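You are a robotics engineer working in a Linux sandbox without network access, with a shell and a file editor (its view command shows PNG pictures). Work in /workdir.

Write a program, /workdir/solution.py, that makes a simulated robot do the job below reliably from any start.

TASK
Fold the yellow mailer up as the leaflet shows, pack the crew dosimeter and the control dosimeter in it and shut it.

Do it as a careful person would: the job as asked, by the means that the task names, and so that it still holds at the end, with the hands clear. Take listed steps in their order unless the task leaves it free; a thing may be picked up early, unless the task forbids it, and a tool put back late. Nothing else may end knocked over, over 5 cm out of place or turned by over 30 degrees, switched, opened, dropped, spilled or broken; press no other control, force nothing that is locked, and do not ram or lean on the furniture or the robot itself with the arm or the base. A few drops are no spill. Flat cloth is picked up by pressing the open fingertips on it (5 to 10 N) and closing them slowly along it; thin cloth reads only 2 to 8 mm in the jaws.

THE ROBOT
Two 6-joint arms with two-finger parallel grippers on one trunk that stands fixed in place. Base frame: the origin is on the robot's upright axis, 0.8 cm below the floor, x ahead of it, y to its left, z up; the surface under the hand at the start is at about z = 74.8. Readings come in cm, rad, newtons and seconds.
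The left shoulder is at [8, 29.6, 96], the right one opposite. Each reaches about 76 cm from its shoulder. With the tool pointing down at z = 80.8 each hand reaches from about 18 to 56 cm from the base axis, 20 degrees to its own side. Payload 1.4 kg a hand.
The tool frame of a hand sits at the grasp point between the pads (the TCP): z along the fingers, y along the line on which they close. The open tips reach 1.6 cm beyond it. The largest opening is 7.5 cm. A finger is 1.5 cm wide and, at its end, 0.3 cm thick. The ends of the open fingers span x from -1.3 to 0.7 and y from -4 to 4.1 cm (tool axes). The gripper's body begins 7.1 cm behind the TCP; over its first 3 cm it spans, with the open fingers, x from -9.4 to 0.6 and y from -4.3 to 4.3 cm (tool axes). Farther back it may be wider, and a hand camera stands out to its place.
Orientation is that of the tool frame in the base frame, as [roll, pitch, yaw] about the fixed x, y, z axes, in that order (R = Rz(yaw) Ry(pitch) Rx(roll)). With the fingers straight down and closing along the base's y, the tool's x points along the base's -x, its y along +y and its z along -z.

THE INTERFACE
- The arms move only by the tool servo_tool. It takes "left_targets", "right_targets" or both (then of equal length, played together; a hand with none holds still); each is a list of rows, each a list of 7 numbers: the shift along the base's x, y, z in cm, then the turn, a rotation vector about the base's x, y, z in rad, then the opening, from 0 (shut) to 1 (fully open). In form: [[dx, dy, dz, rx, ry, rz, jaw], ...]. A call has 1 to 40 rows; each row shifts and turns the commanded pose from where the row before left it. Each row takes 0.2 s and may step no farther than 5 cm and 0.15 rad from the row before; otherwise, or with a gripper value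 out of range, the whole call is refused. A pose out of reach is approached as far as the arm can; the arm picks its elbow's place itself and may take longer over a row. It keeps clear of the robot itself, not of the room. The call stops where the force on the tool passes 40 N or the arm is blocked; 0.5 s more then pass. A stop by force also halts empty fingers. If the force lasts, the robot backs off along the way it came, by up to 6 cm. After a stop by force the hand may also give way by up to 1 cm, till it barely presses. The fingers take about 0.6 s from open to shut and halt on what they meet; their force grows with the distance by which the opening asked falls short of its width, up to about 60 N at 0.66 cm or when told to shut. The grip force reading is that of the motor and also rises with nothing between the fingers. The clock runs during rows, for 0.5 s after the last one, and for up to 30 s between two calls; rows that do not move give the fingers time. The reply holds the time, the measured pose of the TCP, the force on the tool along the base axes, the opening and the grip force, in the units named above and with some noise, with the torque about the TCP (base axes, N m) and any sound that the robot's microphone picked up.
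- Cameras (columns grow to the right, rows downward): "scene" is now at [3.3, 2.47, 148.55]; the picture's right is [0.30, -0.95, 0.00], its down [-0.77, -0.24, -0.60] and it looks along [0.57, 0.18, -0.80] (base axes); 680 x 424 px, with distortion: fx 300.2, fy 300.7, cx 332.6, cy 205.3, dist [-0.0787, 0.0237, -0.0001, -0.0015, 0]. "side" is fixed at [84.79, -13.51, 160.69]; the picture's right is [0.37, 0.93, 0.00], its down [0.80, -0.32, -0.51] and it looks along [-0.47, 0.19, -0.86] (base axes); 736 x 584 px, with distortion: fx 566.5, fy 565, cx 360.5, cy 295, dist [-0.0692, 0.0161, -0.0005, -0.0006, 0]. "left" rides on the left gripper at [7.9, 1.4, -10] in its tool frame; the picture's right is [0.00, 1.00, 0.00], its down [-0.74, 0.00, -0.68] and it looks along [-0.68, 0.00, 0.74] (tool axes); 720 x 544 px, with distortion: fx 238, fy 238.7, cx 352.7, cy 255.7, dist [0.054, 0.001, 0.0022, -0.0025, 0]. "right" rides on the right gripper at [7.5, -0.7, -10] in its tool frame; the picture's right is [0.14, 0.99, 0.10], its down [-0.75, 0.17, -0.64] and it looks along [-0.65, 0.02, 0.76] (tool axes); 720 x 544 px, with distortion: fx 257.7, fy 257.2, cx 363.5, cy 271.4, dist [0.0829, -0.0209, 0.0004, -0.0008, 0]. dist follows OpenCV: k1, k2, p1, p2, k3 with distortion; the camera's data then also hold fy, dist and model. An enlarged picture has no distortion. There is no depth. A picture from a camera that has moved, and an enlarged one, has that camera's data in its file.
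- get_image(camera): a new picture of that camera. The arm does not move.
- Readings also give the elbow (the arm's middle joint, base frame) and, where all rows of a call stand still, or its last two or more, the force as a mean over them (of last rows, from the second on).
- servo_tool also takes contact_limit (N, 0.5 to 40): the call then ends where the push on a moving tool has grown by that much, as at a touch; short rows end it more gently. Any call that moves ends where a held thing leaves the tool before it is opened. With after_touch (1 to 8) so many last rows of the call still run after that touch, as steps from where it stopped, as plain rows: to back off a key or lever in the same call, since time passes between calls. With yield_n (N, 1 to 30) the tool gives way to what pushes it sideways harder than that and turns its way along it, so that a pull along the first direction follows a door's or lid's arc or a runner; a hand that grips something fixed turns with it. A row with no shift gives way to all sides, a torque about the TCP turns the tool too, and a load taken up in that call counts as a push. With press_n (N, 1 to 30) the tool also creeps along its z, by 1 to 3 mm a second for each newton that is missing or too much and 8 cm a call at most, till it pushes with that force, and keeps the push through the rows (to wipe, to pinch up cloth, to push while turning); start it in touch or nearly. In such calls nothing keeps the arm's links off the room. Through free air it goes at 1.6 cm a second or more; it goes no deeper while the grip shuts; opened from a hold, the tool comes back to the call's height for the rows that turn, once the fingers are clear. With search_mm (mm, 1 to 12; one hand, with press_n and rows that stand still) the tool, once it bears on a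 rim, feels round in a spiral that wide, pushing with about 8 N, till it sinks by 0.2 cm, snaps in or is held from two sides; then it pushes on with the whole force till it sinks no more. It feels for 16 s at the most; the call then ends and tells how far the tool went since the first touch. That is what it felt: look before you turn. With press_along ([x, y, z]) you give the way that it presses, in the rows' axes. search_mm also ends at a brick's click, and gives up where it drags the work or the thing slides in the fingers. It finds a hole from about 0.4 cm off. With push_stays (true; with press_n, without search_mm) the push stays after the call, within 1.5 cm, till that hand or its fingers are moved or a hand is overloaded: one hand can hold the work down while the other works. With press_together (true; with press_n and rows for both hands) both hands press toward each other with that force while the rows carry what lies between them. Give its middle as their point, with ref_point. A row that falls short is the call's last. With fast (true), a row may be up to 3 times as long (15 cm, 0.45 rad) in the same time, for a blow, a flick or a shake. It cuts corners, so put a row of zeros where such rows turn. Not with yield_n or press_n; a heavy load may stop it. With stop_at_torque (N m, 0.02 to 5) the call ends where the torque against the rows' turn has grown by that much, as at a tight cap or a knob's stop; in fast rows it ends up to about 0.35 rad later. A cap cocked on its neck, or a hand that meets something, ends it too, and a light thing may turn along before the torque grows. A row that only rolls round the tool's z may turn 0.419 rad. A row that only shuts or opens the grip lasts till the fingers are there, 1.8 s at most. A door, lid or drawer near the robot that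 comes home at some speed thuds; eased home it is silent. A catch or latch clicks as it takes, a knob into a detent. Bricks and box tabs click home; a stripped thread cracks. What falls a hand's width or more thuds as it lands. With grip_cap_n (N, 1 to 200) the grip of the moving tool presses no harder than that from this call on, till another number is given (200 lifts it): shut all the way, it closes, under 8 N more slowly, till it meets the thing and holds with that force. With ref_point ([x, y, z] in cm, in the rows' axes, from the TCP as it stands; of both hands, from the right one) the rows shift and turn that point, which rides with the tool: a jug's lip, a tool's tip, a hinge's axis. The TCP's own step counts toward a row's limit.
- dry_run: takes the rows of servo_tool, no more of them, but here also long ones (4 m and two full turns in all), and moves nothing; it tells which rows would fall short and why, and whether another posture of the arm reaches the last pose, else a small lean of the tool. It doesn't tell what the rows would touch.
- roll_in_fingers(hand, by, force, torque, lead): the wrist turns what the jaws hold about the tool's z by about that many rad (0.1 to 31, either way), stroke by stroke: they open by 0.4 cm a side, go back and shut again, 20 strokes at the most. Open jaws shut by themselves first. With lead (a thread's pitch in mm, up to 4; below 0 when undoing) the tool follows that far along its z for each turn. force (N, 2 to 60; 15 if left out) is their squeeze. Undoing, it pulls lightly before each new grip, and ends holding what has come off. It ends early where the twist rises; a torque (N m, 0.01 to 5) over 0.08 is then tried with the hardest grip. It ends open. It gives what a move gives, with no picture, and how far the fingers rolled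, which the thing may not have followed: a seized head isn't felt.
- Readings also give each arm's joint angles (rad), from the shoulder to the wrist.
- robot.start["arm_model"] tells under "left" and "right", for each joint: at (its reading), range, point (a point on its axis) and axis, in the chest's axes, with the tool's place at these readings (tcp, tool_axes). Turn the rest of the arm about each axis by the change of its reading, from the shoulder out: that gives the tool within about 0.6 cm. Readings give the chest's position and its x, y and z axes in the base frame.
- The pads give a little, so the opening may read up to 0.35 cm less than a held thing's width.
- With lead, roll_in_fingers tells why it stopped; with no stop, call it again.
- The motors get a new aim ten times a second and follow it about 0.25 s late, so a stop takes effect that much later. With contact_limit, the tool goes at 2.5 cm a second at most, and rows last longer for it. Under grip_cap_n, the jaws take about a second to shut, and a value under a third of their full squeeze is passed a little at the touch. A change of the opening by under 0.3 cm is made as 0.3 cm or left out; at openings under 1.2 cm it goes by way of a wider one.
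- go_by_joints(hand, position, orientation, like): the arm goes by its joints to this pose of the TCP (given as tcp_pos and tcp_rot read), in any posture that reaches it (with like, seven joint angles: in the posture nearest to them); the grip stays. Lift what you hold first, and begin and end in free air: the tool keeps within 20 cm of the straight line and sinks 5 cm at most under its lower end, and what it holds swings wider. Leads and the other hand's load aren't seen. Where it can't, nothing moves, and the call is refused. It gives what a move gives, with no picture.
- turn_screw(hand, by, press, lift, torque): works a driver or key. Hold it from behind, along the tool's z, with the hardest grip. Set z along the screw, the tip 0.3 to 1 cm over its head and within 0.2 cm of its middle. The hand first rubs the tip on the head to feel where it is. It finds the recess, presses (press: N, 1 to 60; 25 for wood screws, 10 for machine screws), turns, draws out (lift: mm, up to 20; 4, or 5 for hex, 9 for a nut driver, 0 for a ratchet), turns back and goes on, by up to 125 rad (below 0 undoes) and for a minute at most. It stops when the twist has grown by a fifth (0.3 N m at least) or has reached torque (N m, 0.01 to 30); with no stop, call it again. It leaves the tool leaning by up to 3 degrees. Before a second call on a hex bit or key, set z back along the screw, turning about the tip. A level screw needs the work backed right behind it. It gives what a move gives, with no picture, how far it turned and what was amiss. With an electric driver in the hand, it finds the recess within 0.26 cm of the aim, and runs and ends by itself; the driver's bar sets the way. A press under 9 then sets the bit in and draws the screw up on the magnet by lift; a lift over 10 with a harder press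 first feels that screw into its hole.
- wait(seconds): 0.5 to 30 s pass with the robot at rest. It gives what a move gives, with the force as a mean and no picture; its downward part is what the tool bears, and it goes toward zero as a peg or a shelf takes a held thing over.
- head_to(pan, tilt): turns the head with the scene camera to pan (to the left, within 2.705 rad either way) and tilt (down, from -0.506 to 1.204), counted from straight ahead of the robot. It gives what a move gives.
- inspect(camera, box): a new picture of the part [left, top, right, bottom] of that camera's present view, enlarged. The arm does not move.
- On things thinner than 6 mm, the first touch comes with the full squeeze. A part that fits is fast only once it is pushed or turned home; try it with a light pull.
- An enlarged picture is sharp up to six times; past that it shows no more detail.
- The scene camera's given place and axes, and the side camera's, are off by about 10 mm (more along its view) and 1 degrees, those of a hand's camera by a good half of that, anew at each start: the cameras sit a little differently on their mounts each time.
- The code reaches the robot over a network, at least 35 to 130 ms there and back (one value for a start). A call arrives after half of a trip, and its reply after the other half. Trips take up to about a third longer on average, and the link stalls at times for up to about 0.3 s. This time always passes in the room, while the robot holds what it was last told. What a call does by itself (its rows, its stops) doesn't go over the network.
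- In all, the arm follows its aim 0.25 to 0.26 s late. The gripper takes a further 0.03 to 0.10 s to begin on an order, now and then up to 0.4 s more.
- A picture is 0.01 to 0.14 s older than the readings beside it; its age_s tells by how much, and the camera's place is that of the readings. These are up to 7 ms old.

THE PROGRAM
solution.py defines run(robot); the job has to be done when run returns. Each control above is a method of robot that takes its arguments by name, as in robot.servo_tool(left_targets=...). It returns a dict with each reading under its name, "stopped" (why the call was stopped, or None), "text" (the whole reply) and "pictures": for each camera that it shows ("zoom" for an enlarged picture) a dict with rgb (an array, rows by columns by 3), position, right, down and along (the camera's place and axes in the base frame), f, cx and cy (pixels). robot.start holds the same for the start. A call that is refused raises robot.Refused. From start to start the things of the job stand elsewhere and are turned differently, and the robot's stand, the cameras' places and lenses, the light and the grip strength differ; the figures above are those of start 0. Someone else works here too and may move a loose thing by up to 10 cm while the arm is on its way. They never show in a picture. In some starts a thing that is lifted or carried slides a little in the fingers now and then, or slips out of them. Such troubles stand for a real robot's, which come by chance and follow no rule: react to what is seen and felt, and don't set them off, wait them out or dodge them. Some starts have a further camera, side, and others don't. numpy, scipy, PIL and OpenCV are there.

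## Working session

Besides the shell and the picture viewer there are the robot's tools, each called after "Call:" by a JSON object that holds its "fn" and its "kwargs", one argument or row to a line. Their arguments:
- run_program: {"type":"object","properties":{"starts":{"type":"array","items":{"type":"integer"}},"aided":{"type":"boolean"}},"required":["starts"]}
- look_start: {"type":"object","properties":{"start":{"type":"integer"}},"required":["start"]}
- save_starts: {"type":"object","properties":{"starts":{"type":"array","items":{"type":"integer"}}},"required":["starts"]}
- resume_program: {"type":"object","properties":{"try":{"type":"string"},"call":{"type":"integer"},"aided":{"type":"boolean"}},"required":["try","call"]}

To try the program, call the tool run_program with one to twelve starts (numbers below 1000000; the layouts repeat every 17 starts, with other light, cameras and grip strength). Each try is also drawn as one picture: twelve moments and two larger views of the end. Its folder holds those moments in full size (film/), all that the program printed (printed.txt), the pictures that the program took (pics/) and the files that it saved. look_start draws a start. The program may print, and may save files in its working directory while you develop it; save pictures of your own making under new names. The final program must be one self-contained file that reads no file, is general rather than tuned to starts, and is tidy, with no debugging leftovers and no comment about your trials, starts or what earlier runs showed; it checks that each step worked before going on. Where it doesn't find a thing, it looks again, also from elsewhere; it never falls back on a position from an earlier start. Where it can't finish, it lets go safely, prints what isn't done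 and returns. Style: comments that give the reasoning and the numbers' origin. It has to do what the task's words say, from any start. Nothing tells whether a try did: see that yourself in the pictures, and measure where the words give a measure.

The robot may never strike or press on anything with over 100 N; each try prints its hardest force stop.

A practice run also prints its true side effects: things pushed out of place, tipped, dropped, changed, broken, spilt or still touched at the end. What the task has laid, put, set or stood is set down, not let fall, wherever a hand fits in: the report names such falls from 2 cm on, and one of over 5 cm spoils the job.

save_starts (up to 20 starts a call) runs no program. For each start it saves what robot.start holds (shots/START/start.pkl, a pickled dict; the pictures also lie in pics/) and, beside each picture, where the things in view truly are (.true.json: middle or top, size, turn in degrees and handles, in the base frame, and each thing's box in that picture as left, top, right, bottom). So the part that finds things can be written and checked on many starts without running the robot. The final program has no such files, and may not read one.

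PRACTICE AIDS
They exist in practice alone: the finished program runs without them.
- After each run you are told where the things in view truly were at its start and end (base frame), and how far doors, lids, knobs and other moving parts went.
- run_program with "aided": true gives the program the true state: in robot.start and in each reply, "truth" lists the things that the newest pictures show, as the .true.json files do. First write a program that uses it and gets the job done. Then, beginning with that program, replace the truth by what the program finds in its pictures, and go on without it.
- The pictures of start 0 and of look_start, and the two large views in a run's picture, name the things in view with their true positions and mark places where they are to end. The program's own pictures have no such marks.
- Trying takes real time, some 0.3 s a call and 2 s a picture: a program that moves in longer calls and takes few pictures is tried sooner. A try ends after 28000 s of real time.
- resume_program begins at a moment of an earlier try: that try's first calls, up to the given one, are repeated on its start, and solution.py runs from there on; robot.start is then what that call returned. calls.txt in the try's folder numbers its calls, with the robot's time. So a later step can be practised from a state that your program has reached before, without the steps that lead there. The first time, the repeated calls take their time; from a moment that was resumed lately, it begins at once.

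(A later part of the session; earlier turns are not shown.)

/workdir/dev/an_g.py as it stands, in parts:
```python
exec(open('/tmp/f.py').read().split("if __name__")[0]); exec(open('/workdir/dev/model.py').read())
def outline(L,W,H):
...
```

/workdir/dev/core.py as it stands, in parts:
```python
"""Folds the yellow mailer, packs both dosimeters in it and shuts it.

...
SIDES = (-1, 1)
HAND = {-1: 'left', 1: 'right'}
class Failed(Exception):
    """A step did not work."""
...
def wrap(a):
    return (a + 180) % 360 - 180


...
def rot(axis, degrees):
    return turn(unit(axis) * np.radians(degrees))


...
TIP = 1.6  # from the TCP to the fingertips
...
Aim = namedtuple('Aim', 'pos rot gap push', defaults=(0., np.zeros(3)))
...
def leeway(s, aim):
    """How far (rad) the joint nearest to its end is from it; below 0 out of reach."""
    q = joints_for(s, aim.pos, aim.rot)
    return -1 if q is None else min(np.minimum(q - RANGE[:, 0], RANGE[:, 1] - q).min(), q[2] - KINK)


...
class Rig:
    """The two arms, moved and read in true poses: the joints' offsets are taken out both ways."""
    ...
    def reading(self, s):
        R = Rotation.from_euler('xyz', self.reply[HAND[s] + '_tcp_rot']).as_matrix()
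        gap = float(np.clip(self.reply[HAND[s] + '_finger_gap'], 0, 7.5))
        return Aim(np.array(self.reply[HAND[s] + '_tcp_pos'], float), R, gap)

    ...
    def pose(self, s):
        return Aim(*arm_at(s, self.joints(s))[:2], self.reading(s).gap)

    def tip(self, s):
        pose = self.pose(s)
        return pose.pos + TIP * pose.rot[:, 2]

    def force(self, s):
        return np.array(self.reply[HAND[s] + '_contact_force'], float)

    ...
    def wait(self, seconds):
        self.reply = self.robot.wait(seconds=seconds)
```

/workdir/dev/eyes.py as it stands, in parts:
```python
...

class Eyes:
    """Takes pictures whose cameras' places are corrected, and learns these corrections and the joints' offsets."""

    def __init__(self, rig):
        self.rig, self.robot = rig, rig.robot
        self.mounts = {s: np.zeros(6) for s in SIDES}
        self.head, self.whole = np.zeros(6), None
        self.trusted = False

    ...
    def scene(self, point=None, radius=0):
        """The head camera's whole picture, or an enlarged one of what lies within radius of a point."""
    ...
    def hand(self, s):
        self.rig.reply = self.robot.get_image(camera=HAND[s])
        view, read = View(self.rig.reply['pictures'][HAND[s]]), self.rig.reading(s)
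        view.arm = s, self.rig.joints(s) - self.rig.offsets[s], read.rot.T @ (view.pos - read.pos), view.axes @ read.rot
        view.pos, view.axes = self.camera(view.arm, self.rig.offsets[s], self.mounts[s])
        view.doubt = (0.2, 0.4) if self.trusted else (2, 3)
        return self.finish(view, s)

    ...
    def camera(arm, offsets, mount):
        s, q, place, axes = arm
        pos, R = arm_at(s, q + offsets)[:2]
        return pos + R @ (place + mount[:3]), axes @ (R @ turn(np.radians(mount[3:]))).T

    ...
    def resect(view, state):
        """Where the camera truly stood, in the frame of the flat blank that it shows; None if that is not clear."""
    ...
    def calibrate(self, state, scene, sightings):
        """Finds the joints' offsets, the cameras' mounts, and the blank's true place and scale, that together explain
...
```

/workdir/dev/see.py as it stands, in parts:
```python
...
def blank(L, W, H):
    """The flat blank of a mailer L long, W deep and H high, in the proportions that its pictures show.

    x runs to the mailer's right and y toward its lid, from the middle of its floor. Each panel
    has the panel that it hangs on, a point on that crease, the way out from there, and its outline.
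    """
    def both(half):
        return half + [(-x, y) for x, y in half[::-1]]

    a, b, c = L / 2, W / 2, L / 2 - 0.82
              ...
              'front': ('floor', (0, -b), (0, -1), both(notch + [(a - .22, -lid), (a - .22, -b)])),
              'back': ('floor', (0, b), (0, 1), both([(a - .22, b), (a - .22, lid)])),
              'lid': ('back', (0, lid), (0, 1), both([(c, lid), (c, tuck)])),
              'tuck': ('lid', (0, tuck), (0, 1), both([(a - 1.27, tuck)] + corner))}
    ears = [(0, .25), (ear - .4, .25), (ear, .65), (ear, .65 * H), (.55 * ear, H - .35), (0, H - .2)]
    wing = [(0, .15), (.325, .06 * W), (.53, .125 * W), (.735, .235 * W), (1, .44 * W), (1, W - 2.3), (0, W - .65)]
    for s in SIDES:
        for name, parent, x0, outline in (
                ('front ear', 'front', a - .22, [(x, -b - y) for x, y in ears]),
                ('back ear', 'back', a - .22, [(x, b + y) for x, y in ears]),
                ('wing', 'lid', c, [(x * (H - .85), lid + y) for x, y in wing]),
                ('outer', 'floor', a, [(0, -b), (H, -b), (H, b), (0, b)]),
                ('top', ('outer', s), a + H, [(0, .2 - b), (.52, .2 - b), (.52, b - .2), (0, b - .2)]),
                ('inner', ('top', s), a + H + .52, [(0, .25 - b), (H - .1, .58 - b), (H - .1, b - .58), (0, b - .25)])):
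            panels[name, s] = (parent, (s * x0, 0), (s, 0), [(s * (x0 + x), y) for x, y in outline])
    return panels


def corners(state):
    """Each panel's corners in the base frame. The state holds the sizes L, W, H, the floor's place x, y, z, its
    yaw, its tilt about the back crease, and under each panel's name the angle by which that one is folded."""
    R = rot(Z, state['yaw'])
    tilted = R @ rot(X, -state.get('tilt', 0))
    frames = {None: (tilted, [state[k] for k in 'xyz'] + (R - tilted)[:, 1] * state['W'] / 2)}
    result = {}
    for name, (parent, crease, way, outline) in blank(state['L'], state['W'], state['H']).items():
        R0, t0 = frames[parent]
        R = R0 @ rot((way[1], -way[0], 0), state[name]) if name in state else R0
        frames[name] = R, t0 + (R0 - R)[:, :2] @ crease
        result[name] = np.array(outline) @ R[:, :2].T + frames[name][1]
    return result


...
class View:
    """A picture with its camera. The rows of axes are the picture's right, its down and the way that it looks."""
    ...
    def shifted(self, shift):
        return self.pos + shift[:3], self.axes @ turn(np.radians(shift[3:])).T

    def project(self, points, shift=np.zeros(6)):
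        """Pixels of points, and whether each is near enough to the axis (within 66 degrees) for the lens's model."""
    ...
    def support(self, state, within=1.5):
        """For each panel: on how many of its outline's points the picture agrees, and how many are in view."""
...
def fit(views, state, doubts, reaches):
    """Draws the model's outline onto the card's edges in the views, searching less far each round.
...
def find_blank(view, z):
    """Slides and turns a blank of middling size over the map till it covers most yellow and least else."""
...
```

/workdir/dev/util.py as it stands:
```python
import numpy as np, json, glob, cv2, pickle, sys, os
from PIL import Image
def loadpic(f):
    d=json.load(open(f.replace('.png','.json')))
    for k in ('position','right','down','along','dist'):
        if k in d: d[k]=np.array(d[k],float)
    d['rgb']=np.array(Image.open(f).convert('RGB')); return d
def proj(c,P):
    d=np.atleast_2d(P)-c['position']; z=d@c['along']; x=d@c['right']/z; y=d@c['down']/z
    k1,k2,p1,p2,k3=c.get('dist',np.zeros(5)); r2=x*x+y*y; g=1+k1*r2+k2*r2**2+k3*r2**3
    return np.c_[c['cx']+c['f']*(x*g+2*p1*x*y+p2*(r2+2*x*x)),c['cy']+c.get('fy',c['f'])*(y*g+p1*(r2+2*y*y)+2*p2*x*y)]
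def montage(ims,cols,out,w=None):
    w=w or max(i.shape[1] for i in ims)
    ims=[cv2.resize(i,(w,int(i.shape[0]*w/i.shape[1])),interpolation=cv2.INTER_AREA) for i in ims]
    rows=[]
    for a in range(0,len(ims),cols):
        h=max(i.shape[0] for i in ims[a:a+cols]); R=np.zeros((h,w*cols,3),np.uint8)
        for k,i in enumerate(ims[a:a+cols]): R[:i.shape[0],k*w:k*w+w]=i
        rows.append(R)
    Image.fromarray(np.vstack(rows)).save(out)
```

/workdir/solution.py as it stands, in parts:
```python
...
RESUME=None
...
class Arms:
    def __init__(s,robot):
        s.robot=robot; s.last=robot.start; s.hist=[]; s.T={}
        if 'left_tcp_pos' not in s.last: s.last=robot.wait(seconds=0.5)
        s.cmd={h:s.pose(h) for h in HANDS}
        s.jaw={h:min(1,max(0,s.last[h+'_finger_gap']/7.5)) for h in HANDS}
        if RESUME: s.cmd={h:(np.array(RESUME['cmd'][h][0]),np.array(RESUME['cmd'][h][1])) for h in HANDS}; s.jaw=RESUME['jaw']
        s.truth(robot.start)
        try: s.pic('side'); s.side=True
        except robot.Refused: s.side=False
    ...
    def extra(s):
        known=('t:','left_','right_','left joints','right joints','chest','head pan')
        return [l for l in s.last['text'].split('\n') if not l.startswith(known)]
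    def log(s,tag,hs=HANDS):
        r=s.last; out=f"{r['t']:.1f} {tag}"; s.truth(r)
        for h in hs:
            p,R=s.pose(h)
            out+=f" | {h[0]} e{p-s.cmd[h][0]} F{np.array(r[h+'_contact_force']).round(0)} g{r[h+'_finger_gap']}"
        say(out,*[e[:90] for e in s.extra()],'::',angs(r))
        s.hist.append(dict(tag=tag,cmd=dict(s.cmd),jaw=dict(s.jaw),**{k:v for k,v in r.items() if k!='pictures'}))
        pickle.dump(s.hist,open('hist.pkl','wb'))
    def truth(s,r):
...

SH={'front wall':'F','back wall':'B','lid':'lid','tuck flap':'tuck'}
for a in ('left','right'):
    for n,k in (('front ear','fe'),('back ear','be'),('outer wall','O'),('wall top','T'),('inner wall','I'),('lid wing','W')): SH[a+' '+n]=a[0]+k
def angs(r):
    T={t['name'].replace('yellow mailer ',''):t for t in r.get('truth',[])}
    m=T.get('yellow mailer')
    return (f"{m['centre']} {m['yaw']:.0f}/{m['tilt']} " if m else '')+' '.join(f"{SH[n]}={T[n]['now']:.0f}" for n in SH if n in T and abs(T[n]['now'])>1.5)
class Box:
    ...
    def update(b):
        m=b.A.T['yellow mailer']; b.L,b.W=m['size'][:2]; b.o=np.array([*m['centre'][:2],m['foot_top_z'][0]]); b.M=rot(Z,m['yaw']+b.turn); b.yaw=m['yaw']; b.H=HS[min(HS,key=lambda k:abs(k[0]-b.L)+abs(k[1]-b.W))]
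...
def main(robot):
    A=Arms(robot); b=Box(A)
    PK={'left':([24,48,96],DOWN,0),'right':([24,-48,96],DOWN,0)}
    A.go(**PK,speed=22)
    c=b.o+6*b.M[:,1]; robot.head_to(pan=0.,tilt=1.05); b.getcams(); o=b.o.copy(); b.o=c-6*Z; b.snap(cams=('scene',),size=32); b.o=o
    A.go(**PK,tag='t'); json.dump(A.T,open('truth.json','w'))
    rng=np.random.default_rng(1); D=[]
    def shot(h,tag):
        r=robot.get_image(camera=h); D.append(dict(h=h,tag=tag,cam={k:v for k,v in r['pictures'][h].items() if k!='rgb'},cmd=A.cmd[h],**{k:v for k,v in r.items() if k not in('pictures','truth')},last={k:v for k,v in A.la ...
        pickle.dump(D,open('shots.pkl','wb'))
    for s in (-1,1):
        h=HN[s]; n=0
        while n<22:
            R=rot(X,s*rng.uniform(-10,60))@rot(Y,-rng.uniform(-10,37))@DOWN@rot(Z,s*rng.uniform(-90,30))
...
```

```bash
cd /workdir/dev; python3 - <<'E'
s=open('eyes.py').read()
s=s.replace("""        self.rig.reply = self.robot.get_image(camera=HAND[s])
        view, read = View(self.rig.reply['pictures'][HAND[s]]), self.rig.reading(s)
""","""        view, read = View(self.robot.get_image(camera=HAND[s])['pictures'][HAND[s]]), self.rig.reading(s)
""")
open('eyes.py','w').write(s)
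E
cat > job0.py <<'E'

# ---------------------------------------------------------------- the job

class Frame:
    """Places (u, v, z) from a point on the table: u toward the side s, v away from the robot, z up."""

    def __init__(self, x, y, z, yaw=-90):
        self.origin, self.axes = np.array([x, y, z], float), rot(Z, yaw)

    def point(self, s, place):
        return self.origin + self.axes @ (np.array([s, 1, 1]) * place)

    def place(self, s, point):
        return (point - self.origin) @ self.axes * [s, 1, 1]

    def at(self, s, place, lean=0, pitch=0, spin=0, gap=0, finger=0, push=(0, 0, 0)):
        """The aim that has hand s's fingertips at a place; with finger +1 the inner one, with -1 the outer one.

        At no angles the fingers point down and close along u, the camera away from the robot. lean tips the hand's
        body outward and pitch toward the robot; spin turns it about the fingers, at -90 with the camera inward.
        """
        R = self.axes @ rot(Y, s * lean) @ rot(X, pitch) @ np.c_[-Y, -X, -Z] @ rot(Z, s * spin)
        pos = self.point(s, place) - TIP * R[:, 2] - s * finger * gap / 2 * R[:, 1]
        return Aim(pos, R, gap, self.point(s, push) - self.origin)


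TABLE = 74.5  # a first guess at the table's height, from the robot's description


class Job:
    def __init__(self, robot):
        self.robot, self.rig = robot, Rig(robot)
        self.eyes = Eyes(self.rig)
        self.box, self.table = dict(z=TABLE), None

    def frame(self, turned=0):
        return Frame(self.box['x'], self.box['y'], self.box['z'] - 0.12, self.box['yaw'] + turned)

    def parked(self, s):
        return Frame(24, 0, 0).at(s, (48, 0, 94))

    def survey(self):
        """Finds the blank and the table, and uses the blank's outline to calibrate the arms and the cameras."""
        rig, eyes = self.rig, self.eyes
        rig.move({s: self.parked(s) for s in SIDES}, speed=22)
        for pan in 0, 0.35, -0.35:
            self.robot.head_to(pan=pan, tilt=1.05)
            rig.wait(0.5)
            whole = eyes.scene()
            whole.doubt = (0.01, 0.01)
            doubts = dict(x=3, y=3, yaw=6, L=1.5, W=1, H=0.5)
            box = max((fit([whole], guess, doubts, (10, 8, 5, 3, 2))[0] for guess in find_blank(whole, TABLE)),
                      key=lambda state: sum(whole.support(state).values())[0])
            hits, seen = sum(whole.support(box).values())
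            if hits > max(150, 0.6 * seen):
                break
        else:
            raise Failed('the mailer is not seen')
        zoom = eyes.scene(corners(box)['back'].mean(0), 30)
        box, shifts = fit([zoom], box, doubts, (10, 6, 3, 2))
        stood = relative(box, *zoom.shifted(shifts[0]))
        over, sightings = Frame(np.clip(box['x'], 36, 42), np.clip(box['y'], -8, 8), TABLE), []
        for s in SIDES:
            # The postures are those that the work will use.
            for place, angles in (((6, -2, 14), (0, 0, 0)), ((14, -4, 12), (45, 0, 0)), ((12, 0, 8), (36, 0, -90)),
                                  ((4, 4, 16), (25, -12, -90)), ((4, 0, 10), (25, 35, -90)), ((-4, -4, 8), (0, 0, -45)),
                                  ((0, 0, 7), (-20, 10, 0)), ((8, 0, 6), (0, 30, 0)), ((8, 0, 8), (48, 28, 30))):
                rig.move({s: over.at(s, place, *angles)}, speed=20, hold=0.4)
                view = eyes.hand(s)
                resection = eyes.resect(view, box)
                if resection:
                    sightings.append((view, resection))
            rig.move({s: self.parked(s)}, speed=22)
            if sum(view.arm[0] == s for view, _ in sightings) < 4:
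                raise Failed(f'the {HAND[s]} camera does not make out the mailer')
        self.box = eyes.calibrate(box, (zoom, stood), sightings)
        eyes.trusted = True
E
python3 - <<'E'
s=open('/workdir/dev/eyes.py').read()
s=s.replace("""        R = rot(Z, state['yaw'])
        return (R.T @ (pos - [state[k] for k in 'xyz']), axes @ R) if hits > max(60, 0.55 * seen) else None
""","""        return relative(state, pos, axes) if hits > max(60, 0.55 * seen) else None
""")
s=s.replace("""class Eyes:""",'''def relative(state, pos, axes):
    """A camera's place and axes in the mailer's frame."""
    R = rot(Z, state['yaw'])
    return R.T @ (pos - [state[k] for k in 'xyz']), axes @ R


class Eyes:''')
open('/workdir/dev/eyes.py','w').write(s)
E
cat > harness.py <<'E'

# ================================================================ development harness
import sys, time, pickle, json, base64, zlib, traceback
np.set_printoptions(precision=1, suppress=True, linewidth=200)
SH={'front wall':'F','back wall':'B','lid':'lid','tuck flap':'tuck'}
KEY={'F':'front','B':'back','lid':'lid','tuck':'tuck'}
for _s,_a in HAND.items():
    for _n,_k,_m in (('front ear','fe','front ear'),('back ear','be','back ear'),('outer wall','O','outer'),('wall top','T','top'),('inner wall','I','inner'),('lid wing','W','wing')):
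        SH[_a+' '+_n]=_a[0]+_k; KEY[_a[0]+_k]=(_m,_s)
TRUTH={}; HIST=[]
def say(*a):
    with open('log.txt','a') as f: print(*a,file=f)
def vec(v,n=1): return '['+' '.join(f'{x:.{n}f}' for x in v)+']'
def angs(r):
    T={t['name'].replace('yellow mailer ',''):t for t in r.get('truth',[])}; m=T.get('yellow mailer')
    return (f"{vec(m['centre'])} {m['yaw']:.0f}/{m['tilt']} " if m else '')+' '.join(f"{SH[n]}={T[n]['now']:.0f}" for n in SH if n in T and abs(T[n]['now'])>1.5)
def boxtext(b): return f"{vec([b[k] for k in 'xyz'])} {b['yaw']:.0f}/{b.get('tilt',0):.0f} "+' '.join(f"{k}={b[n]:.0f}" for k,n in KEY.items() if abs(b.get(n,0))>1.5)
class Spy:
    def __init__(s,robot): s.r=robot; s.Refused=robot.Refused; s.start=robot.start if 'left_tcp_pos' in robot.start else robot.wait(seconds=.5); s.t=s.start['t']; s.last=s.start
    def __getattr__(s,name):
        def call(**kw):
            r=getattr(s.r,name)(**kw); s.t=r.get('t',s.t); s.last=r
            for t in r.get('truth',[]): TRUTH[t['name'].replace('yellow mailer ','')]=t
            return r
        return call
def caller():
    f=sys._getframe(2); return f'{f.f_code.co_name}:{f.f_lineno-f.f_code.co_firstlineno}'
_move=Rig.move
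def move(self,paths,*a,**kw):
    tag=caller(); ends={s:p if isinstance(p,Aim) else p[-1] for s,p in paths.items()}
    for s,p in paths.items():
        m=min(leeway(s,x) for x in ([p] if isinstance(p,Aim) else p))
        if m<.05: say('   IK!',tag,s,round(m,2))
    try: _move(self,paths,*a,**kw)
    finally:
        r=self.reply; out=f"{r['t']:.0f} {tag}"
        for s,e in ends.items(): out+=f" {HAND[s][0]} e{vec(self.pose(s).pos-e.pos)} F{vec(self.force(s),0)}"+(f" g{self.reading(s).gap}" if self.reading(s).gap>.05 else '')
        known=('t:','left_','right_','chest','head pan')
        say(out,*[l[:90] for l in r['text'].split('\n') if not l.startswith(known)],'::',angs(r))
        HIST.append(dict(tag=tag,t=r['t'],aim=dict(self.aim),pose={s:self.pose(s) for s in SIDES},truth=r.get('truth')))
Rig.move=move
def plain(x):
    if isinstance(x,(Aim,Brick)): return (type(x).__name__,*x)
    if isinstance(x,dict): return {k:plain(v) for k,v in x.items()}
    if isinstance(x,list): return [plain(v) for v in x]
    return x
def fancy(x):
    if isinstance(x,tuple) and len(x) and isinstance(x[0],str) and x[0] in('Aim','Brick'): return globals()[x[0]](*x[1:])
    if isinstance(x,dict): return {k:fancy(v) for k,v in x.items()}
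    return x
def parts(job): return dict(job=job,rig=job.rig,eyes=job.eyes)
def checkpoint(job,i):
    job.rig.wait(.5)
    st={n:plain({k:v for k,v in vars(o).items() if k not in('robot','rig','eyes')}) for n,o in parts(job).items()}
    if st['eyes']['whole']: st['eyes']['whole']['rgb']=np.zeros_like(st['eyes']['whole']['rgb'])
    CHECK[i]=(job.robot.t,st); pickle.dump(CHECK,open('check.pkl','wb')); pickle.dump(plain(HIST),open('hist.pkl','wb'))
CHECK={}; RESUME=None; SIDE={}
def snap(job,size=22):
    r=job.robot
    if 'c' not in SIDE:
        try: SIDE['c']=View(r.get_image(camera='side')['pictures']['side'])
        except r.Refused: SIDE['c']=None
    p=job.frame().origin+6*Z; v=SIDE['c']
    if v is None: job.eyes.scene(p,size); return
    m=v.project(p)[0][0]; h=size*v.focal/np.linalg.norm(p-v.pos)*[1,.8]
    r.inspect(camera='side',box=np.r_[np.maximum(m-h,0),np.minimum(m+h,v.size)].astype(int).tolist())
def run(robot):
    job=Job(Spy(robot))
    if RESUME:
        for n,o in parts(job).items(): vars(o).update(fancy(pickle.loads(zlib.decompress(base64.b64decode(RESUME)))[n]))
    try:
        for step in PLAN_STEPS:
            checkpoint(job,step); say('==',step); t0=time.process_time()
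            exec('job.'+step)
            say('   cpu',round(time.process_time()-t0,1),'box',boxtext(job.box))
            snap(job)
        checkpoint(job,'end'); print('DONE',angs(job.rig.reply))
    except Failed as e: print('FAILED',step,e,angs(job.rig.reply)); say('FAILED',e); snap(job)
    except Exception: print(traceback.format_exc()[-700:])
    pickle.dump(plain(HIST),open('hist.pkl','wb')); json.dump(TRUTH,open('truth.json','w'))
E
cat > mk.py <<'E'
#!/usr/bin/env python3
"""mk.py [-r RUN] [-x extra.py] step step ... | first..last"""
import sys,pickle,glob,py_compile,base64,zlib,os
D='/workdir/dev/'; a=sys.argv[1:]; run=None; more=[]
while a[0] in('-r','-x'):
    if a[0]=='-r': run=a[1]
    else: more.append(a[1])
    a=a[2:]
ALL=open(D+'steps.txt').read().split()
steps=[]
for x in a:
    if '..' in x:
        i,j=[[k for k,s in enumerate(ALL) if s.startswith(n)][0] if n else None for n in x.split('..')]; steps+=ALL[i:None if j is None else j+1]
    else: steps.append(x)
extra=f'\nPLAN_STEPS={steps!r}\n'
if run:
    run,_,at=run.partition(':')
    d=glob.glob(f'/workdir/runs/{run}*')[0]; C=pickle.load(open(d+'/check.pkl','rb')); t,st=C[at or steps[0]]
    L=[l.split() for l in open(d+'/calls.txt').read().strip().split('\n') if 'wait' in l]
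    call=min(L,key=lambda l:abs(float(l[1])-t)); print(os.path.basename(d),'call',call[0],call[1],t)
    extra+='RESUME='+repr(base64.b64encode(zlib.compress(pickle.dumps(st))))+'\n'
files=['core.py','see.py','eyes.py']+sorted(os.path.basename(f) for f in glob.glob(D+'job[0-8].py'))+['harness.py']+more
open('/workdir/solution.py','w').write('\n'.join(open(D+f).read() for f in files)+extra)
py_compile.compile('/workdir/solution.py',doraise=True)
E
echo "survey()" > steps.txt
cat > x_touch.py <<'E'
_cal=Eyes.calibrate
def cal(self,state,scene,sightings):
    box=_cal(self,state,scene,sightings); R=rot(Z,box['yaw']); k=box['L']/state['L']; res={-1:[],1:[]}
    for v,(pos,axes) in sightings:
        s=v.arm[0]; p,a=self.camera(v.arm,self.rig.offsets[s],self.mounts[s]); tp=[box[c] for c in 'xyz']+k*R@pos; ta=axes@R.T
        res[s].append(np.linalg.norm(p+15*a[2]-tp-15*ta[2]))
    for s in SIDES: say('   cal',s,vec(res[s],2),'off',vec(np.degrees(self.rig.offsets[s])),'mount',vec(self.mounts[s]))
    m=TRUTH.get('yellow mailer')
    if m: say('   cal err',vec([box['x']-m['centre'][0],box['y']-m['centre'][1],box['z']-m['foot_top_z'][0],wrap(box['yaw']-m['yaw']),box['L']-m['size'][0],box['W']-m['size'][1]],2),'H',round(box['H'],2),'head',vec(self.head))
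    return box
Eyes.calibrate=cal
def touch(self):
    self.eyes.scene()
    f=Frame(np.clip(self.box['x'],36,42),self.box['y'],self.box['z']-.12); out=[]
    for s in SIDES:
        for ang in((0,0,0),(40,20,0),(36,0,-90)):
            self.rig.move({s:[f.at(s,(1,0,6),*ang),f.at(s,(1,0,1.5),*ang)]},speed=20)
            self.rig.move({s:[f.at(s,(1,0,.2),*ang),f.at(s,(1,0,.2),*ang,push=-5*Z)]},speed=3,hold=.4)
            out.append(f.place(s,self.rig.tip(s))[2]); self.rig.move({s:f.at(s,(1,0,6),*ang)})
        self.rig.move({s:self.parked(s)},speed=22)
    say('   cal touch',vec(out,2))
Job.touch=touch
E
python3 mk.py -x x_touch.py 'survey()' 'touch()'; head -3 ../runs/050_start2/calls.txt
```

```text
1 0.1 s get_image
2 2.6 s servo_tool
3 3.8 s head_to
```

Call:
{"fn": "run_program", "kwargs": {
  "starts": [17,25],
  "aided": true
}}

```text
start 17: the program crashed; ended at 43 s after 32 calls; force stops 0; side effects: none; picture: runs/051_start17/film.png
truly, at the start (base frame, cm): yellow mailer middle [38.9, 10.6, 74.9], turned -24.0 degrees; crew dosimeter middle [29.8, 34.0, 75.7], turned -125.0 degrees; yellow mailer inside top [39.1, 11.0, 75.0], turned -24.0 degrees; control dosimeter middle [36.5, -17.2, 75.7], turned 42.0 degrees; yellow mailer front wall middle [35.5, 3.0, 74.9], turned to 0.0 degrees (shut 90.0, open 0.0); yellow mailer left front ear middle [24.8, 7.9, 74.9], turned to -0.0 degrees (shut 90.0, open 0.0); yellow mailer left back ear middle [31.5, 22.9, 74.9], turned to 0.0 degrees (shut 90.0, open 0.0); yellow mailer left lid wing middle [36.2, 30.3, 74.9], turned to 0.0 degrees (shut 90.0, open 0.0); yellow mailer left outer wall middle [28.0, 15.5, 74.9], turned to -0.0 degrees (shut 90.0, open 0.0); yellow mailer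 left wall top middle [25.5, 16.6, 74.9], turned to 0.0 degrees (shut 90.0, open 0.0); yellow mailer right front ear middle [46.3, -1.7, 74.9], turned to -0.0 degrees (shut 90.0, open 0.0); yellow mailer left inner wall middle [23.1, 17.7, 74.9], turned to 0.0 degrees (shut 90.0, open 0.0); yellow mailer back wall middle [42.3, 18.3, 74.9], turned to -0.0 degrees (shut 90.0, open 0.0); yellow mailer lid middle [45.7, 25.8, 74.9], turned to -0.0 degrees (shut 90.0, open 0.0); yellow mailer right outer wall middle [49.8, 5.8, 74.9], turned to 0.0 degrees (shut 90.0, open 0.0); yellow mailer tuck flap middle [48.9, 33.1, 74.9], turned to -0.0 degrees (shut 90.0, open 0.0)
truly, at the end (base frame, cm): yellow mailer middle [38.9, 10.6, 74.9], turned -24.0 degrees; crew dosimeter middle [29.8, 34.0, 75.7], turned -125.0 degrees; yellow mailer inside top [39.1, 11.0, 75.0], turned -24.0 degrees; control dosimeter middle [36.5, -17.2, 75.7], turned 42.0 degrees; yellow mailer right front ear middle [46.3, -1.7, 74.9], turned to -0.0 degrees (shut 90.0, open 0.0); yellow mailer front wall middle [35.5, 3.0, 74.9], turned to 0.0 degrees (shut 90.0, open 0.0); yellow mailer right outer wall middle [49.8, 5.8, 74.9], turned to 0.0 degrees (shut 90.0, open 0.0); yellow mailer right wall top middle [52.3, 4.7, 74.9], turned to 0.0 degrees (shut 90.0, open 0.0); yellow mailer right inner wall middle [54.7, 3.6, 74.9], turned to 0.0 degrees (shut 90.0, open 0.0); yellow mailer left front ear middle [24.8, 7.9, 74.9], turned to -0.0 degrees (shut 90.0, open 0.0); yellow mailer right back ear middle [53.0, 13.3, 74.9], turned to 0.0 degrees (shut 90.0, open 0.0); yellow mailer left outer wall middle [28.0, 15.5, 74.9], turned to -0.0 degrees (shut 90.0, open 0.0); yellow mailer back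 wall middle [42.3, 18.3, 74.9], turned to -0.0 degrees (shut 90.0, open 0.0); yellow mailer left wall top middle [25.5, 16.6, 74.9], turned to 0.0 degrees (shut 90.0, open 0.0); yellow mailer left lid wing middle [36.2, 30.3, 74.9], turned to 0.0 degrees (shut 90.0, open 0.0); yellow mailer left inner wall middle [23.1, 17.7, 74.9], turned to 0.0 degrees (shut 90.0, open 0.0)
truly, parts that move: yellow mailer front wall turns from 90 (shut) to 0 (open) degrees: 0 at the start, 0 to 0 on the way, 0 at the end; yellow mailer left front ear turns from 90 (shut) to 0 (open) degrees: -0 at the start, -0 to -0 on the way, -0 at the end; yellow mailer left back ear turns from 90 (shut) to 0 (open) degrees: 0 at the start, 0 to 0 on the way, 0 at the end; yellow mailer left lid wing turns from 90 (shut) to 0 (open) degrees: 0 at the start, 0 to 0 on the way, 0 at the end; yellow mailer left outer wall turns from 90 (shut) to 0 (open) degrees: -0 at the start, -0 to -0 on the way, -0 at the end; yellow mailer left wall top turns from 90 (shut) to 0 (open) degrees: 0 at the start, 0 to 0 on the way, 0 at the end; yellow mailer right front ear turns from 90 (shut) to 0 (open) degrees: -0 at the start, -0 to -0 on the way, -0 at the end; yellow mailer left inner wall turns from 90 (shut) to 0 (open) degrees: 0 at the start, 0 to 0 on the way, 0 at the end
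FAILED survey() a place is out of the right hand's reach [38.9 10.6 74.9] -24/0 
Traceback (most recent call last):
  File "solution.py", line 707, in run
    exec('job.'+step)
    ~~~~^^^^^^^^^^^^^
  File "<string>", line 1, in <module>
  File "solution.py", line 623, in survey
    rig.move({s: over.at(s, place, *angles)}, speed=20, hold=0.4)
    ~~~~~~~~^^^^^^^^^^^^^^^^^^^^^^^^^^^^^^^^^^^^^^^^^^^^^^^^^^^^^
  File "solution.py", line 667, in move
    try: _move(self,paths,*a,**kw)
         ~~~~~^^^^^^^^^^^^^^^^^^^^
  File "solution.py", line 156, in move
    legs = {s: (track[s][-1], self.command(s, path[min(i, len(path) - 1)])) for s, path in paths.items()}
                              ~~~~~~~~~~~~^^^^^^^^^^^^^^^^^^^^^^^^^^^^^^^^
  File "solution.py", line 147, in command
    raise Failed(f'a place is out of the {HAND[s]} hand\'s reach')
<run_path>.Failed: a place is out of the right hand's reach

During handling of the above exception, another exception occurred:

Traceback (most recent call last):
  File "solution.py", line 711, in run
    except Failed as e: print('FAILED',step,e,angs(job.rig.reply)); say('FAILED',e); snap(job)
                                                                                     ~~~~^^^^^
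  File "solution.py", line 696, in snap
    p=job.frame().origin+6*Z; v=SIDE['c']
      ~~~~~~~~~^^
  File "solution.py", line 592, in frame
    return Frame(self.box['x'], self.box['y'], self.box['z'] - 0.12, self.box['yaw'] + turned)
                 ~~~~~~~~^^^^^
KeyError: 'x'

start 25: the program crashed; ended at 42 s after 32 calls; force stops 0; side effects: none; picture: runs/051_start25/film.png
truly, at the start (base frame, cm): yellow mailer middle [42.3, 14.4, 74.8], turned -100.0 degrees; crew dosimeter middle [57.0, 46.3, 75.5], turned 93.0 degrees; yellow mailer inside top [42.7, 14.3, 74.9], turned -100.0 degrees; control dosimeter middle [71.0, -13.6, 75.5], turned -82.0 degrees; yellow mailer left front ear middle [35.5, 26.8, 74.8], turned to -0.0 degrees (shut 90.0, open 0.0); yellow mailer left inner wall middle [45.3, 31.7, 74.8], turned to 0.0 degrees (shut 90.0, open 0.0); yellow mailer left wall top middle [44.8, 28.7, 74.8], turned to 0.0 degrees (shut 90.0, open 0.0); yellow mailer left outer wall middle [44.3, 25.6, 74.8], turned to 0.0 degrees (shut 90.0, open 0.0); yellow mailer front wall middle [33.5, 15.9, 74.8], turned to 0.0 degrees (shut 90.0, open 0.0); yellow mailer right inner wall middle [39.2, -2.9, 74.8], turned to 0.0 degrees (shut 90.0, open 0.0)
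truly, at the end (base frame, cm): yellow mailer middle [42.3, 14.4, 74.8], turned -100.0 degrees; crew dosimeter middle [57.0, 46.3, 75.5], turned 93.0 degrees; yellow mailer inside top [42.7, 14.3, 74.9], turned -100.0 degrees; control dosimeter middle [71.0, -13.6, 75.5], turned -82.0 degrees; yellow mailer right inner wall middle [39.2, -2.9, 74.8], turned to 0.0 degrees (shut 90.0, open 0.0); yellow mailer right wall top middle [39.7, 0.1, 74.8], turned to 0.0 degrees (shut 90.0, open 0.0); yellow mailer right outer wall middle [40.3, 3.1, 74.8], turned to 0.0 degrees (shut 90.0, open 0.0); yellow mailer right back ear middle [49.0, 2.0, 74.8], turned to 0.0 degrees (shut 90.0, open 0.0); yellow mailer right front ear middle [31.7, 5.1, 74.8], turned to -0.0 degrees (shut 90.0, open 0.0); yellow mailer right lid wing middle [58.3, 1.5, 74.8], turned to 0.0 degrees (shut 90.0, open 0.0); yellow mailer back wall middle [51.1, 12.8, 74.8], turned to -0.0 degrees (shut 90.0, open 0.0); yellow mailer front wall middle [33.5, 15.9, 74.8], turned to 0.0 degrees (shut 90.0, open 0.0); yellow mailer lid middle [59.8, 11.3, 74.8], turned to 0.0 degrees (shut 90.0, open 0.0); yellow mailer tuck flap middle [68.2, 9.8, 74.8], turned to -0.0 degrees (shut 90.0, open 0.0); yellow mailer left front ear middle [35.5, 26.8, 74.8], turned to -0.0 degrees (shut 90.0, open 0.0); yellow mailer left back ear middle [52.9, 23.7, 74.8], turned to 0.0 degrees (shut 90.0, open 0.0)
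truly, parts that move: yellow mailer left front ear turns from 90 (shut) to 0 (open) degrees: -0 at the start, -0 to -0 on the way, -0 at the end; yellow mailer left inner wall turns from 90 (shut) to 0 (open) degrees: 0 at the start, 0 to 0 on the way, 0 at the end; yellow mailer left wall top turns from 90 (shut) to 0 (open) degrees: 0 at the start, 0 to 0 on the way, 0 at the end; yellow mailer left outer wall turns from 90 (shut) to 0 (open) degrees: 0 at the start, 0 to 0 on the way, 0 at the end; yellow mailer front wall turns from 90 (shut) to 0 (open) degrees: 0 at the start, 0 to 0 on the way, 0 at the end; yellow mailer right inner wall turns from 90 (shut) to 0 (open) degrees: 0 at the start, 0 to 0 on the way, 0 at the end; yellow mailer left back ear turns from 90 (shut) to 0 (open) degrees: 0 at the start, 0 to 0 on the way, 0 at the end; yellow mailer back wall turns from 90 (shut) to 0 (open) degrees: -0 at the start, -0 to -0 on the way, -0 at the end
FAILED survey() a place is out of the right hand's reach [42.3 14.4 74.8] -100/0 
Traceback (most recent call last):
  File "solution.py", line 707, in run
    exec('job.'+step)
    ~~~~^^^^^^^^^^^^^
  File "<string>", line 1, in <module>
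  File "solution.py", line 623, in survey
    rig.move({s: over.at(s, place, *angles)}, speed=20, hold=0.4)
    ~~~~~~~~^^^^^^^^^^^^^^^^^^^^^^^^^^^^^^^^^^^^^^^^^^^^^^^^^^^^^
  File "solution.py", line 667, in move
    try: _move(self,paths,*a,**kw)
         ~~~~~^^^^^^^^^^^^^^^^^^^^
  File "solution.py", line 156, in move
    legs = {s: (track[s][-1], self.command(s, path[min(i, len(path) - 1)])) for s, path in paths.items()}
                              ~~~~~~~~~~~~^^^^^^^^^^^^^^^^^^^^^^^^^^^^^^^^
  File "solution.py", line 147, in command
    raise Failed(f'a place is out of the {HAND[s]} hand\'s reach')
<run_path>.Failed: a place is out of the right hand's reach

During handling of the above exception, another exception occurred:

Traceback (most recent call last):
  File "solution.py", line 711, in run
    except Failed as e: print('FAILED',step,e,angs(job.rig.reply)); say('FAILED',e); snap(job)
                                                                                     ~~~~^^^^^
  File "solution.py", line 696, in snap
    p=job.frame().origin+6*Z; v=SIDE['c']
      ~~~~~~~~~^^
  File "solution.py", line 592, in frame
    return Frame(self.box['x'], self.box['y'], self.box['z'] - 0.12, self.box['yaw'] + turned)
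                 ~~~~~~~~^^^^^
KeyError: 'x'
```

```bash
cd /workdir; grep -E "cal|cpu|IK|FAIL" runs/051*/log.txt | cut -c1-200
```

```text
runs/051_start17/log.txt:   IK! survey:26 1 -1
runs/051_start17/log.txt:FAILED a place is out of the right hand's reach
runs/051_start25/log.txt:   IK! survey:26 -1 0.04
runs/051_start25/log.txt:   IK! survey:26 1 -0.04
runs/051_start25/log.txt:   IK! survey:26 1 -1
runs/051_start25/log.txt:FAILED a place is out of the right hand's reach
```

```bash
cd /workdir/dev; cat > lib.py <<'E'
import glob as _g, os as _o, sys
sys.path.insert(0,'/workdir/dev')
from util import *
for _f in ['core.py','see.py','eyes.py']+sorted(_o.path.basename(f) for f in _g.glob('/workdir/dev/job[0-8].py')):
    exec(compile(open('/workdir/dev/'+_f).read(),_f,'exec'))
np.set_printoptions(precision=2,suppress=True,linewidth=200)
E
python3 - <<'E'
from lib import *
P=(((6, -2, 14), (0, 0, 0)), ((14, -4, 12), (45, 0, 0)), ((12, 0, 8), (36, 0, -90)),((4, 4, 16), (25, -12, -90)), ((4, 0, 10), (25, 35, -90)), ((-4, -4, 8), (0, 0, -45)),((0, 0, 7), (-20, 10, 0)), ((8, 0, 6), (0, 30, 0)), ((8, 0, 8), (48, 28, 30)))
for x,y in((36,-8),(36,0),(40,-8),(40,0),(40,3),(42,0)):
    print(x,y,np.array([leeway(1,Frame(x,y,74.5).at(1,p,*a)) for p,a in P]))
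E
```

```text
36 -8 [0.46 0.64 0.6  0.26 0.48 0.58 0.48 0.67 0.41]
36 0 [0.39 0.76 0.91 0.27 0.72 0.39 0.21 0.89 0.41]
40 -8 [0.4  0.6  0.59 0.13 0.61 0.5  0.41 0.82 0.57]
40 0 [0.3  0.75 0.86 0.1  0.83 0.27 0.07 1.03 0.57]
40 3 [ 0.25  0.77  0.95  0.04  0.93  0.05 -1.    1.13  0.6 ]
42 0 [ 0.25  0.75  0.84 -0.06  0.89  0.17 -1.    1.1   0.66]
```

```bash
cd /workdir/dev; python3 - <<'E'
s=open('job0.py').read()
s=s.replace("""        over, sightings = Frame(np.clip(box['x'], 36, 42), np.clip(box['y'], -8, 8), TABLE), []
        for s in SIDES:
""","""        sightings = []
        for s in SIDES:
            over = Frame(np.clip(box['x'], 36, 40), -s * np.clip(-s * box['y'], 0, 8), TABLE)
""").replace("((4, 4, 16), (25","((4, 3, 14), (25").replace("((0, 0, 7), (-20","((5, 0, 7), (-20")
open('job0.py','w').write(s)
s=open('harness.py').read()
s=s.replace("    r=job.robot\n","    r=job.robot\n    if 'x' not in job.box: return\n")
open('harness.py','w').write(s)
E
python3 mk.py -x x_touch.py 'survey()' 'touch()'
```

```text
(no output)
```

Call:
{"fn": "run_program", "kwargs": {
  "starts": [17,25,31],
  "aided": true
}}

```text
start 17: the program ran to its end; ended at 85 s after 59 calls; force stops 0; side effects: none; picture: runs/052_start17/film.png
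truly, at the start (base frame, cm): yellow mailer middle [38.9, 10.6, 74.9], turned -24.0 degrees; crew dosimeter middle [29.8, 34.0, 75.7], turned -125.0 degrees; yellow mailer inside top [39.1, 11.0, 75.0], turned -24.0 degrees; control dosimeter middle [36.5, -17.2, 75.7], turned 42.0 degrees; yellow mailer front wall middle [35.5, 3.0, 74.9], turned to 0.0 degrees (shut 90.0, open 0.0); yellow mailer left front ear middle [24.8, 7.9, 74.9], turned to -0.0 degrees (shut 90.0, open 0.0); yellow mailer left back ear middle [31.5, 22.9, 74.9], turned to 0.0 degrees (shut 90.0, open 0.0); yellow mailer left lid wing middle [36.2, 30.3, 74.9], turned to 0.0 degrees (shut 90.0, open 0.0); yellow mailer left outer wall middle [28.0, 15.5, 74.9], turned to -0.0 degrees (shut 90.0, open 0.0); yellow mailer left wall top middle [25.5, 16.6, 74.9], turned to 0.0 degrees (shut 90.0, open 0.0); yellow mailer right front ear middle [46.3, -1.7, 74.9], turned to -0.0 degrees (shut 90.0, open 0.0); yellow mailer left inner wall middle [23.1, 17.7, 74.9], turned to 0.0 degrees (shut 90.0, open 0.0); yellow mailer back wall middle [42.3, 18.3, 74.9], turned to -0.0 degrees (shut 90.0, open 0.0); yellow mailer lid middle [45.7, 25.8, 74.9], turned to -0.0 degrees (shut 90.0, open 0.0); yellow mailer right outer wall middle [49.8, 5.8, 74.9], turned to 0.0 degrees (shut 90.0, open 0.0); yellow mailer tuck flap middle [48.9, 33.1, 74.9], turned to -0.0 degrees (shut 90.0, open 0.0)
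truly, at the end (base frame, cm): yellow mailer middle [38.8, 10.6, 74.9], turned -24.0 degrees; crew dosimeter middle [29.8, 34.0, 75.7], turned -125.0 degrees; yellow mailer inside top [38.9, 11.0, 75.0], turned -24.0 degrees; control dosimeter middle [36.5, -17.2, 75.7], turned 42.0 degrees; yellow mailer left lid wing middle [36.2, 30.3, 74.9], turned to 0.0 degrees (shut 90.0, open 0.0); yellow mailer left back ear middle [31.4, 23.0, 74.9], turned to 0.0 degrees (shut 90.0, open 0.0); yellow mailer tuck flap middle [48.8, 33.1, 74.9], turned to -0.0 degrees (shut 90.0, open 0.0); yellow mailer left inner wall middle [23.0, 17.7, 74.9], turned to -0.0 degrees (shut 90.0, open 0.0); yellow mailer lid middle [45.6, 25.8, 74.9], turned to 0.0 degrees (shut 90.0, open 0.0); yellow mailer left wall top middle [25.4, 16.6, 74.9], turned to -0.0 degrees (shut 90.0, open 0.0); yellow mailer left outer wall middle [27.9, 15.5, 74.9], turned to 0.0 degrees (shut 90.0, open 0.0); yellow mailer back wall middle [42.2, 18.3, 74.9], turned to -0.0 degrees (shut 90.0, open 0.0)
truly, parts that move: yellow mailer front wall turns from 90 (shut) to 0 (open) degrees: 0 at the start, 0 to 0 on the way, 0 at the end; yellow mailer left front ear turns from 90 (shut) to 0 (open) degrees: -0 at the start, -0 to -0 on the way, 0 at the end; yellow mailer left back ear turns from 90 (shut) to 0 (open) degrees: 0 at the start, 0 to 0 on the way, 0 at the end; yellow mailer left lid wing turns from 90 (shut) to 0 (open) degrees: 0 at the start, 0 to 0 on the way, 0 at the end; yellow mailer left outer wall turns from 90 (shut) to 0 (open) degrees: -0 at the start, -0 to -0 on the way, 0 at the end; yellow mailer left wall top turns from 90 (shut) to 0 (open) degrees: 0 at the start, 0 to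 0 on the way, -0 at the end; yellow mailer right front ear turns from 90 (shut) to 0 (open) degrees: -0 at the start, -0 to -0 on the way, 0 at the end; yellow mailer left inner wall turns from 90 (shut) to 0 (open) degrees: 0 at the start, 0 to 0 on the way, -0 at the end
FAILED touch() a place is out of the right hand's reach [38.8 10.6 74.9] -24/0

start 25: the program ran to its end; ended at 83 s after 59 calls; force stops 0; side effects: none; picture: runs/052_start25/film.png
truly, at the start (base frame, cm): yellow mailer middle [42.3, 14.4, 74.8], turned -100.0 degrees; crew dosimeter middle [57.0, 46.3, 75.5], turned 93.0 degrees; yellow mailer inside top [42.7, 14.3, 74.9], turned -100.0 degrees; control dosimeter middle [71.0, -13.6, 75.5], turned -82.0 degrees; yellow mailer left front ear middle [35.5, 26.8, 74.8], turned to -0.0 degrees (shut 90.0, open 0.0); yellow mailer left inner wall middle [45.3, 31.7, 74.8], turned to 0.0 degrees (shut 90.0, open 0.0); yellow mailer left wall top middle [44.8, 28.7, 74.8], turned to 0.0 degrees (shut 90.0, open 0.0); yellow mailer left outer wall middle [44.3, 25.6, 74.8], turned to 0.0 degrees (shut 90.0, open 0.0); yellow mailer front wall middle [33.5, 15.9, 74.8], turned to 0.0 degrees (shut 90.0, open 0.0); yellow mailer right inner wall middle [39.2, -2.9, 74.8], turned to 0.0 degrees (shut 90.0, open 0.0)
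truly, at the end (base frame, cm): yellow mailer middle [42.1, 14.4, 74.8], turned -100.0 degrees; crew dosimeter middle [57.0, 46.3, 75.5], turned 93.0 degrees; yellow mailer inside top [42.5, 14.3, 74.9], turned -100.0 degrees; control dosimeter middle [71.0, -13.6, 75.5], turned -82.0 degrees; yellow mailer left front ear middle [35.4, 26.8, 74.8], turned to 0.0 degrees (shut 90.0, open 0.0); yellow mailer left inner wall middle [45.2, 31.7, 74.8], turned to 0.0 degrees (shut 90.0, open 0.0); yellow mailer left wall top middle [44.7, 28.7, 74.8], turned to 0.0 degrees (shut 90.0, open 0.0); yellow mailer left outer wall middle [44.1, 25.7, 74.8], turned to 0.0 degrees (shut 90.0, open 0.0); yellow mailer front wall middle [33.3, 16.0, 74.8], turned to 0.0 degrees (shut 90.0, open 0.0); yellow mailer left back ear middle [52.7, 23.7, 74.8], turned to 0.0 degrees (shut 90.0, open 0.0)
truly, parts that move: yellow mailer left front ear turns from 90 (shut) to 0 (open) degrees: -0 at the start, -0 to -0 on the way, 0 at the end; yellow mailer left inner wall turns from 90 (shut) to 0 (open) degrees: 0 at the start, 0 to 0 on the way, 0 at the end; yellow mailer left wall top turns from 90 (shut) to 0 (open) degrees: 0 at the start, 0 to 0 on the way, 0 at the end; yellow mailer left outer wall turns from 90 (shut) to 0 (open) degrees: 0 at the start, 0 to 0 on the way, 0 at the end; yellow mailer front wall turns from 90 (shut) to 0 (open) degrees: 0 at the start, 0 to 0 on the way, 0 at the end; yellow mailer right inner wall turns from 90 (shut) to 0 (open) degrees: 0 at the start, 0 to 0 on the way, 0 at the end; yellow mailer left back ear turns from 90 (shut) to 0 (open) degrees: 0 at the start, 0 to 0 on the way, 0 at the end; yellow mailer right outer wall turns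 from 90 (shut) to 0 (open) degrees: 0 at the start, 0 to 0 on the way, 0 at the end
FAILED touch() a place is out of the right hand's reach [42.1 14.4 74.8] -100/0

start 31: the program ran to its end; ended at 62 s after 49 calls; force stops 0; side effects: none; picture: runs/052_start31/film.png
truly, at the start (base frame, cm): yellow mailer middle [43.7, -9.5, 73.9], turned -57.0 degrees; crew dosimeter middle [67.0, -20.6, 74.6], turned -28.0 degrees; yellow mailer inside top [44.1, -9.3, 74.0], turned -57.0 degrees; control dosimeter middle [37.9, 23.4, 74.6], turned -160.0 degrees; yellow mailer left inner wall middle [34.0, 5.3, 73.9], turned to 0.0 degrees (shut 90.0, open 0.0); yellow mailer left wall top middle [35.7, 2.8, 73.9], turned to 0.0 degrees (shut 90.0, open 0.0); yellow mailer left front ear middle [30.4, -4.8, 73.9], turned to -0.0 degrees (shut 90.0, open 0.0); yellow mailer left outer wall middle [37.3, 0.3, 73.9], turned to -0.0 degrees (shut 90.0, open 0.0); yellow mailer front wall middle [36.5, -14.3, 73.9], turned to 0.0 degrees (shut 90.0, open 0.0); yellow mailer left back ear middle [44.8, 4.6, 73.9], turned to 0.0 degrees (shut 90.0, open 0.0); yellow mailer right front ear middle [42.7, -23.6, 73.9], turned to -0.0 degrees (shut 90.0, open 0.0); yellow mailer right outer wall middle [50.2, -19.3, 73.9], turned to -0.0 degrees (shut 90.0, open 0.0); yellow mailer left lid wing middle [53.0, 8.7, 73.9], turned to 0.0 degrees (shut 90.0, open 0.0); yellow mailer back wall middle [51.1, -4.7, 73.9], turned to -0.0 degrees (shut 90.0, open 0.0); yellow mailer right wall top middle [51.8, -21.8, 73.9], turned to 0.0 degrees (shut 90.0, open 0.0); yellow mailer right inner wall middle [53.5, -24.3, 73.9], turned to 0.0 degrees (shut 90.0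, open 0.0)
truly, at the end (base frame, cm): yellow mailer middle [43.7, -9.5, 73.9], turned -57.0 degrees; crew dosimeter middle [67.0, -20.6, 74.6], turned -28.0 degrees; yellow mailer inside top [44.1, -9.3, 74.0], turned -57.0 degrees; control dosimeter middle [37.9, 23.4, 74.6], turned -160.0 degrees; yellow mailer right front ear middle [42.7, -23.6, 73.9], turned to -0.0 degrees (shut 90.0, open 0.0); yellow mailer front wall middle [36.5, -14.3, 73.9], turned to 0.0 degrees (shut 90.0, open 0.0); yellow mailer right inner wall middle [53.5, -24.3, 73.9], turned to 0.0 degrees (shut 90.0, open 0.0); yellow mailer right wall top middle [51.8, -21.8, 73.9], turned to 0.0 degrees (shut 90.0, open 0.0); yellow mailer right outer wall middle [50.2, -19.3, 73.9], turned to -0.0 degrees (shut 90.0, open 0.0)
truly, parts that move: yellow mailer left inner wall turns from 90 (shut) to 0 (open) degrees: 0 at the start, 0 to 0 on the way, 0 at the end; yellow mailer left wall top turns from 90 (shut) to 0 (open) degrees: 0 at the start, 0 to 0 on the way, 0 at the end; yellow mailer left front ear turns from 90 (shut) to 0 (open) degrees: -0 at the start, -0 to -0 on the way, -0 at the end; yellow mailer left outer wall turns from 90 (shut) to 0 (open) degrees: -0 at the start, -0 to -0 on the way, -0 at the end; yellow mailer front wall turns from 90 (shut) to 0 (open) degrees: 0 at the start, 0 to 0 on the way, 0 at the end; yellow mailer left back ear turns from 90 (shut) to 0 (open) degrees: 0 at the start, 0 to 0 on the way, 0 at the end; yellow mailer right front ear turns from 90 (shut) to 0 (open) degrees: -0 at the start, -0 to -0 on the way, -0 at the end; yellow mailer right outer wall turns from 90 (shut) to 0 (open) degrees: -0 at the start, -0 to -0 on the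 way, -0 at the end
FAILED touch() a place is out of the left hand's reach [43.7 -9.5 73.9] -57/0
```

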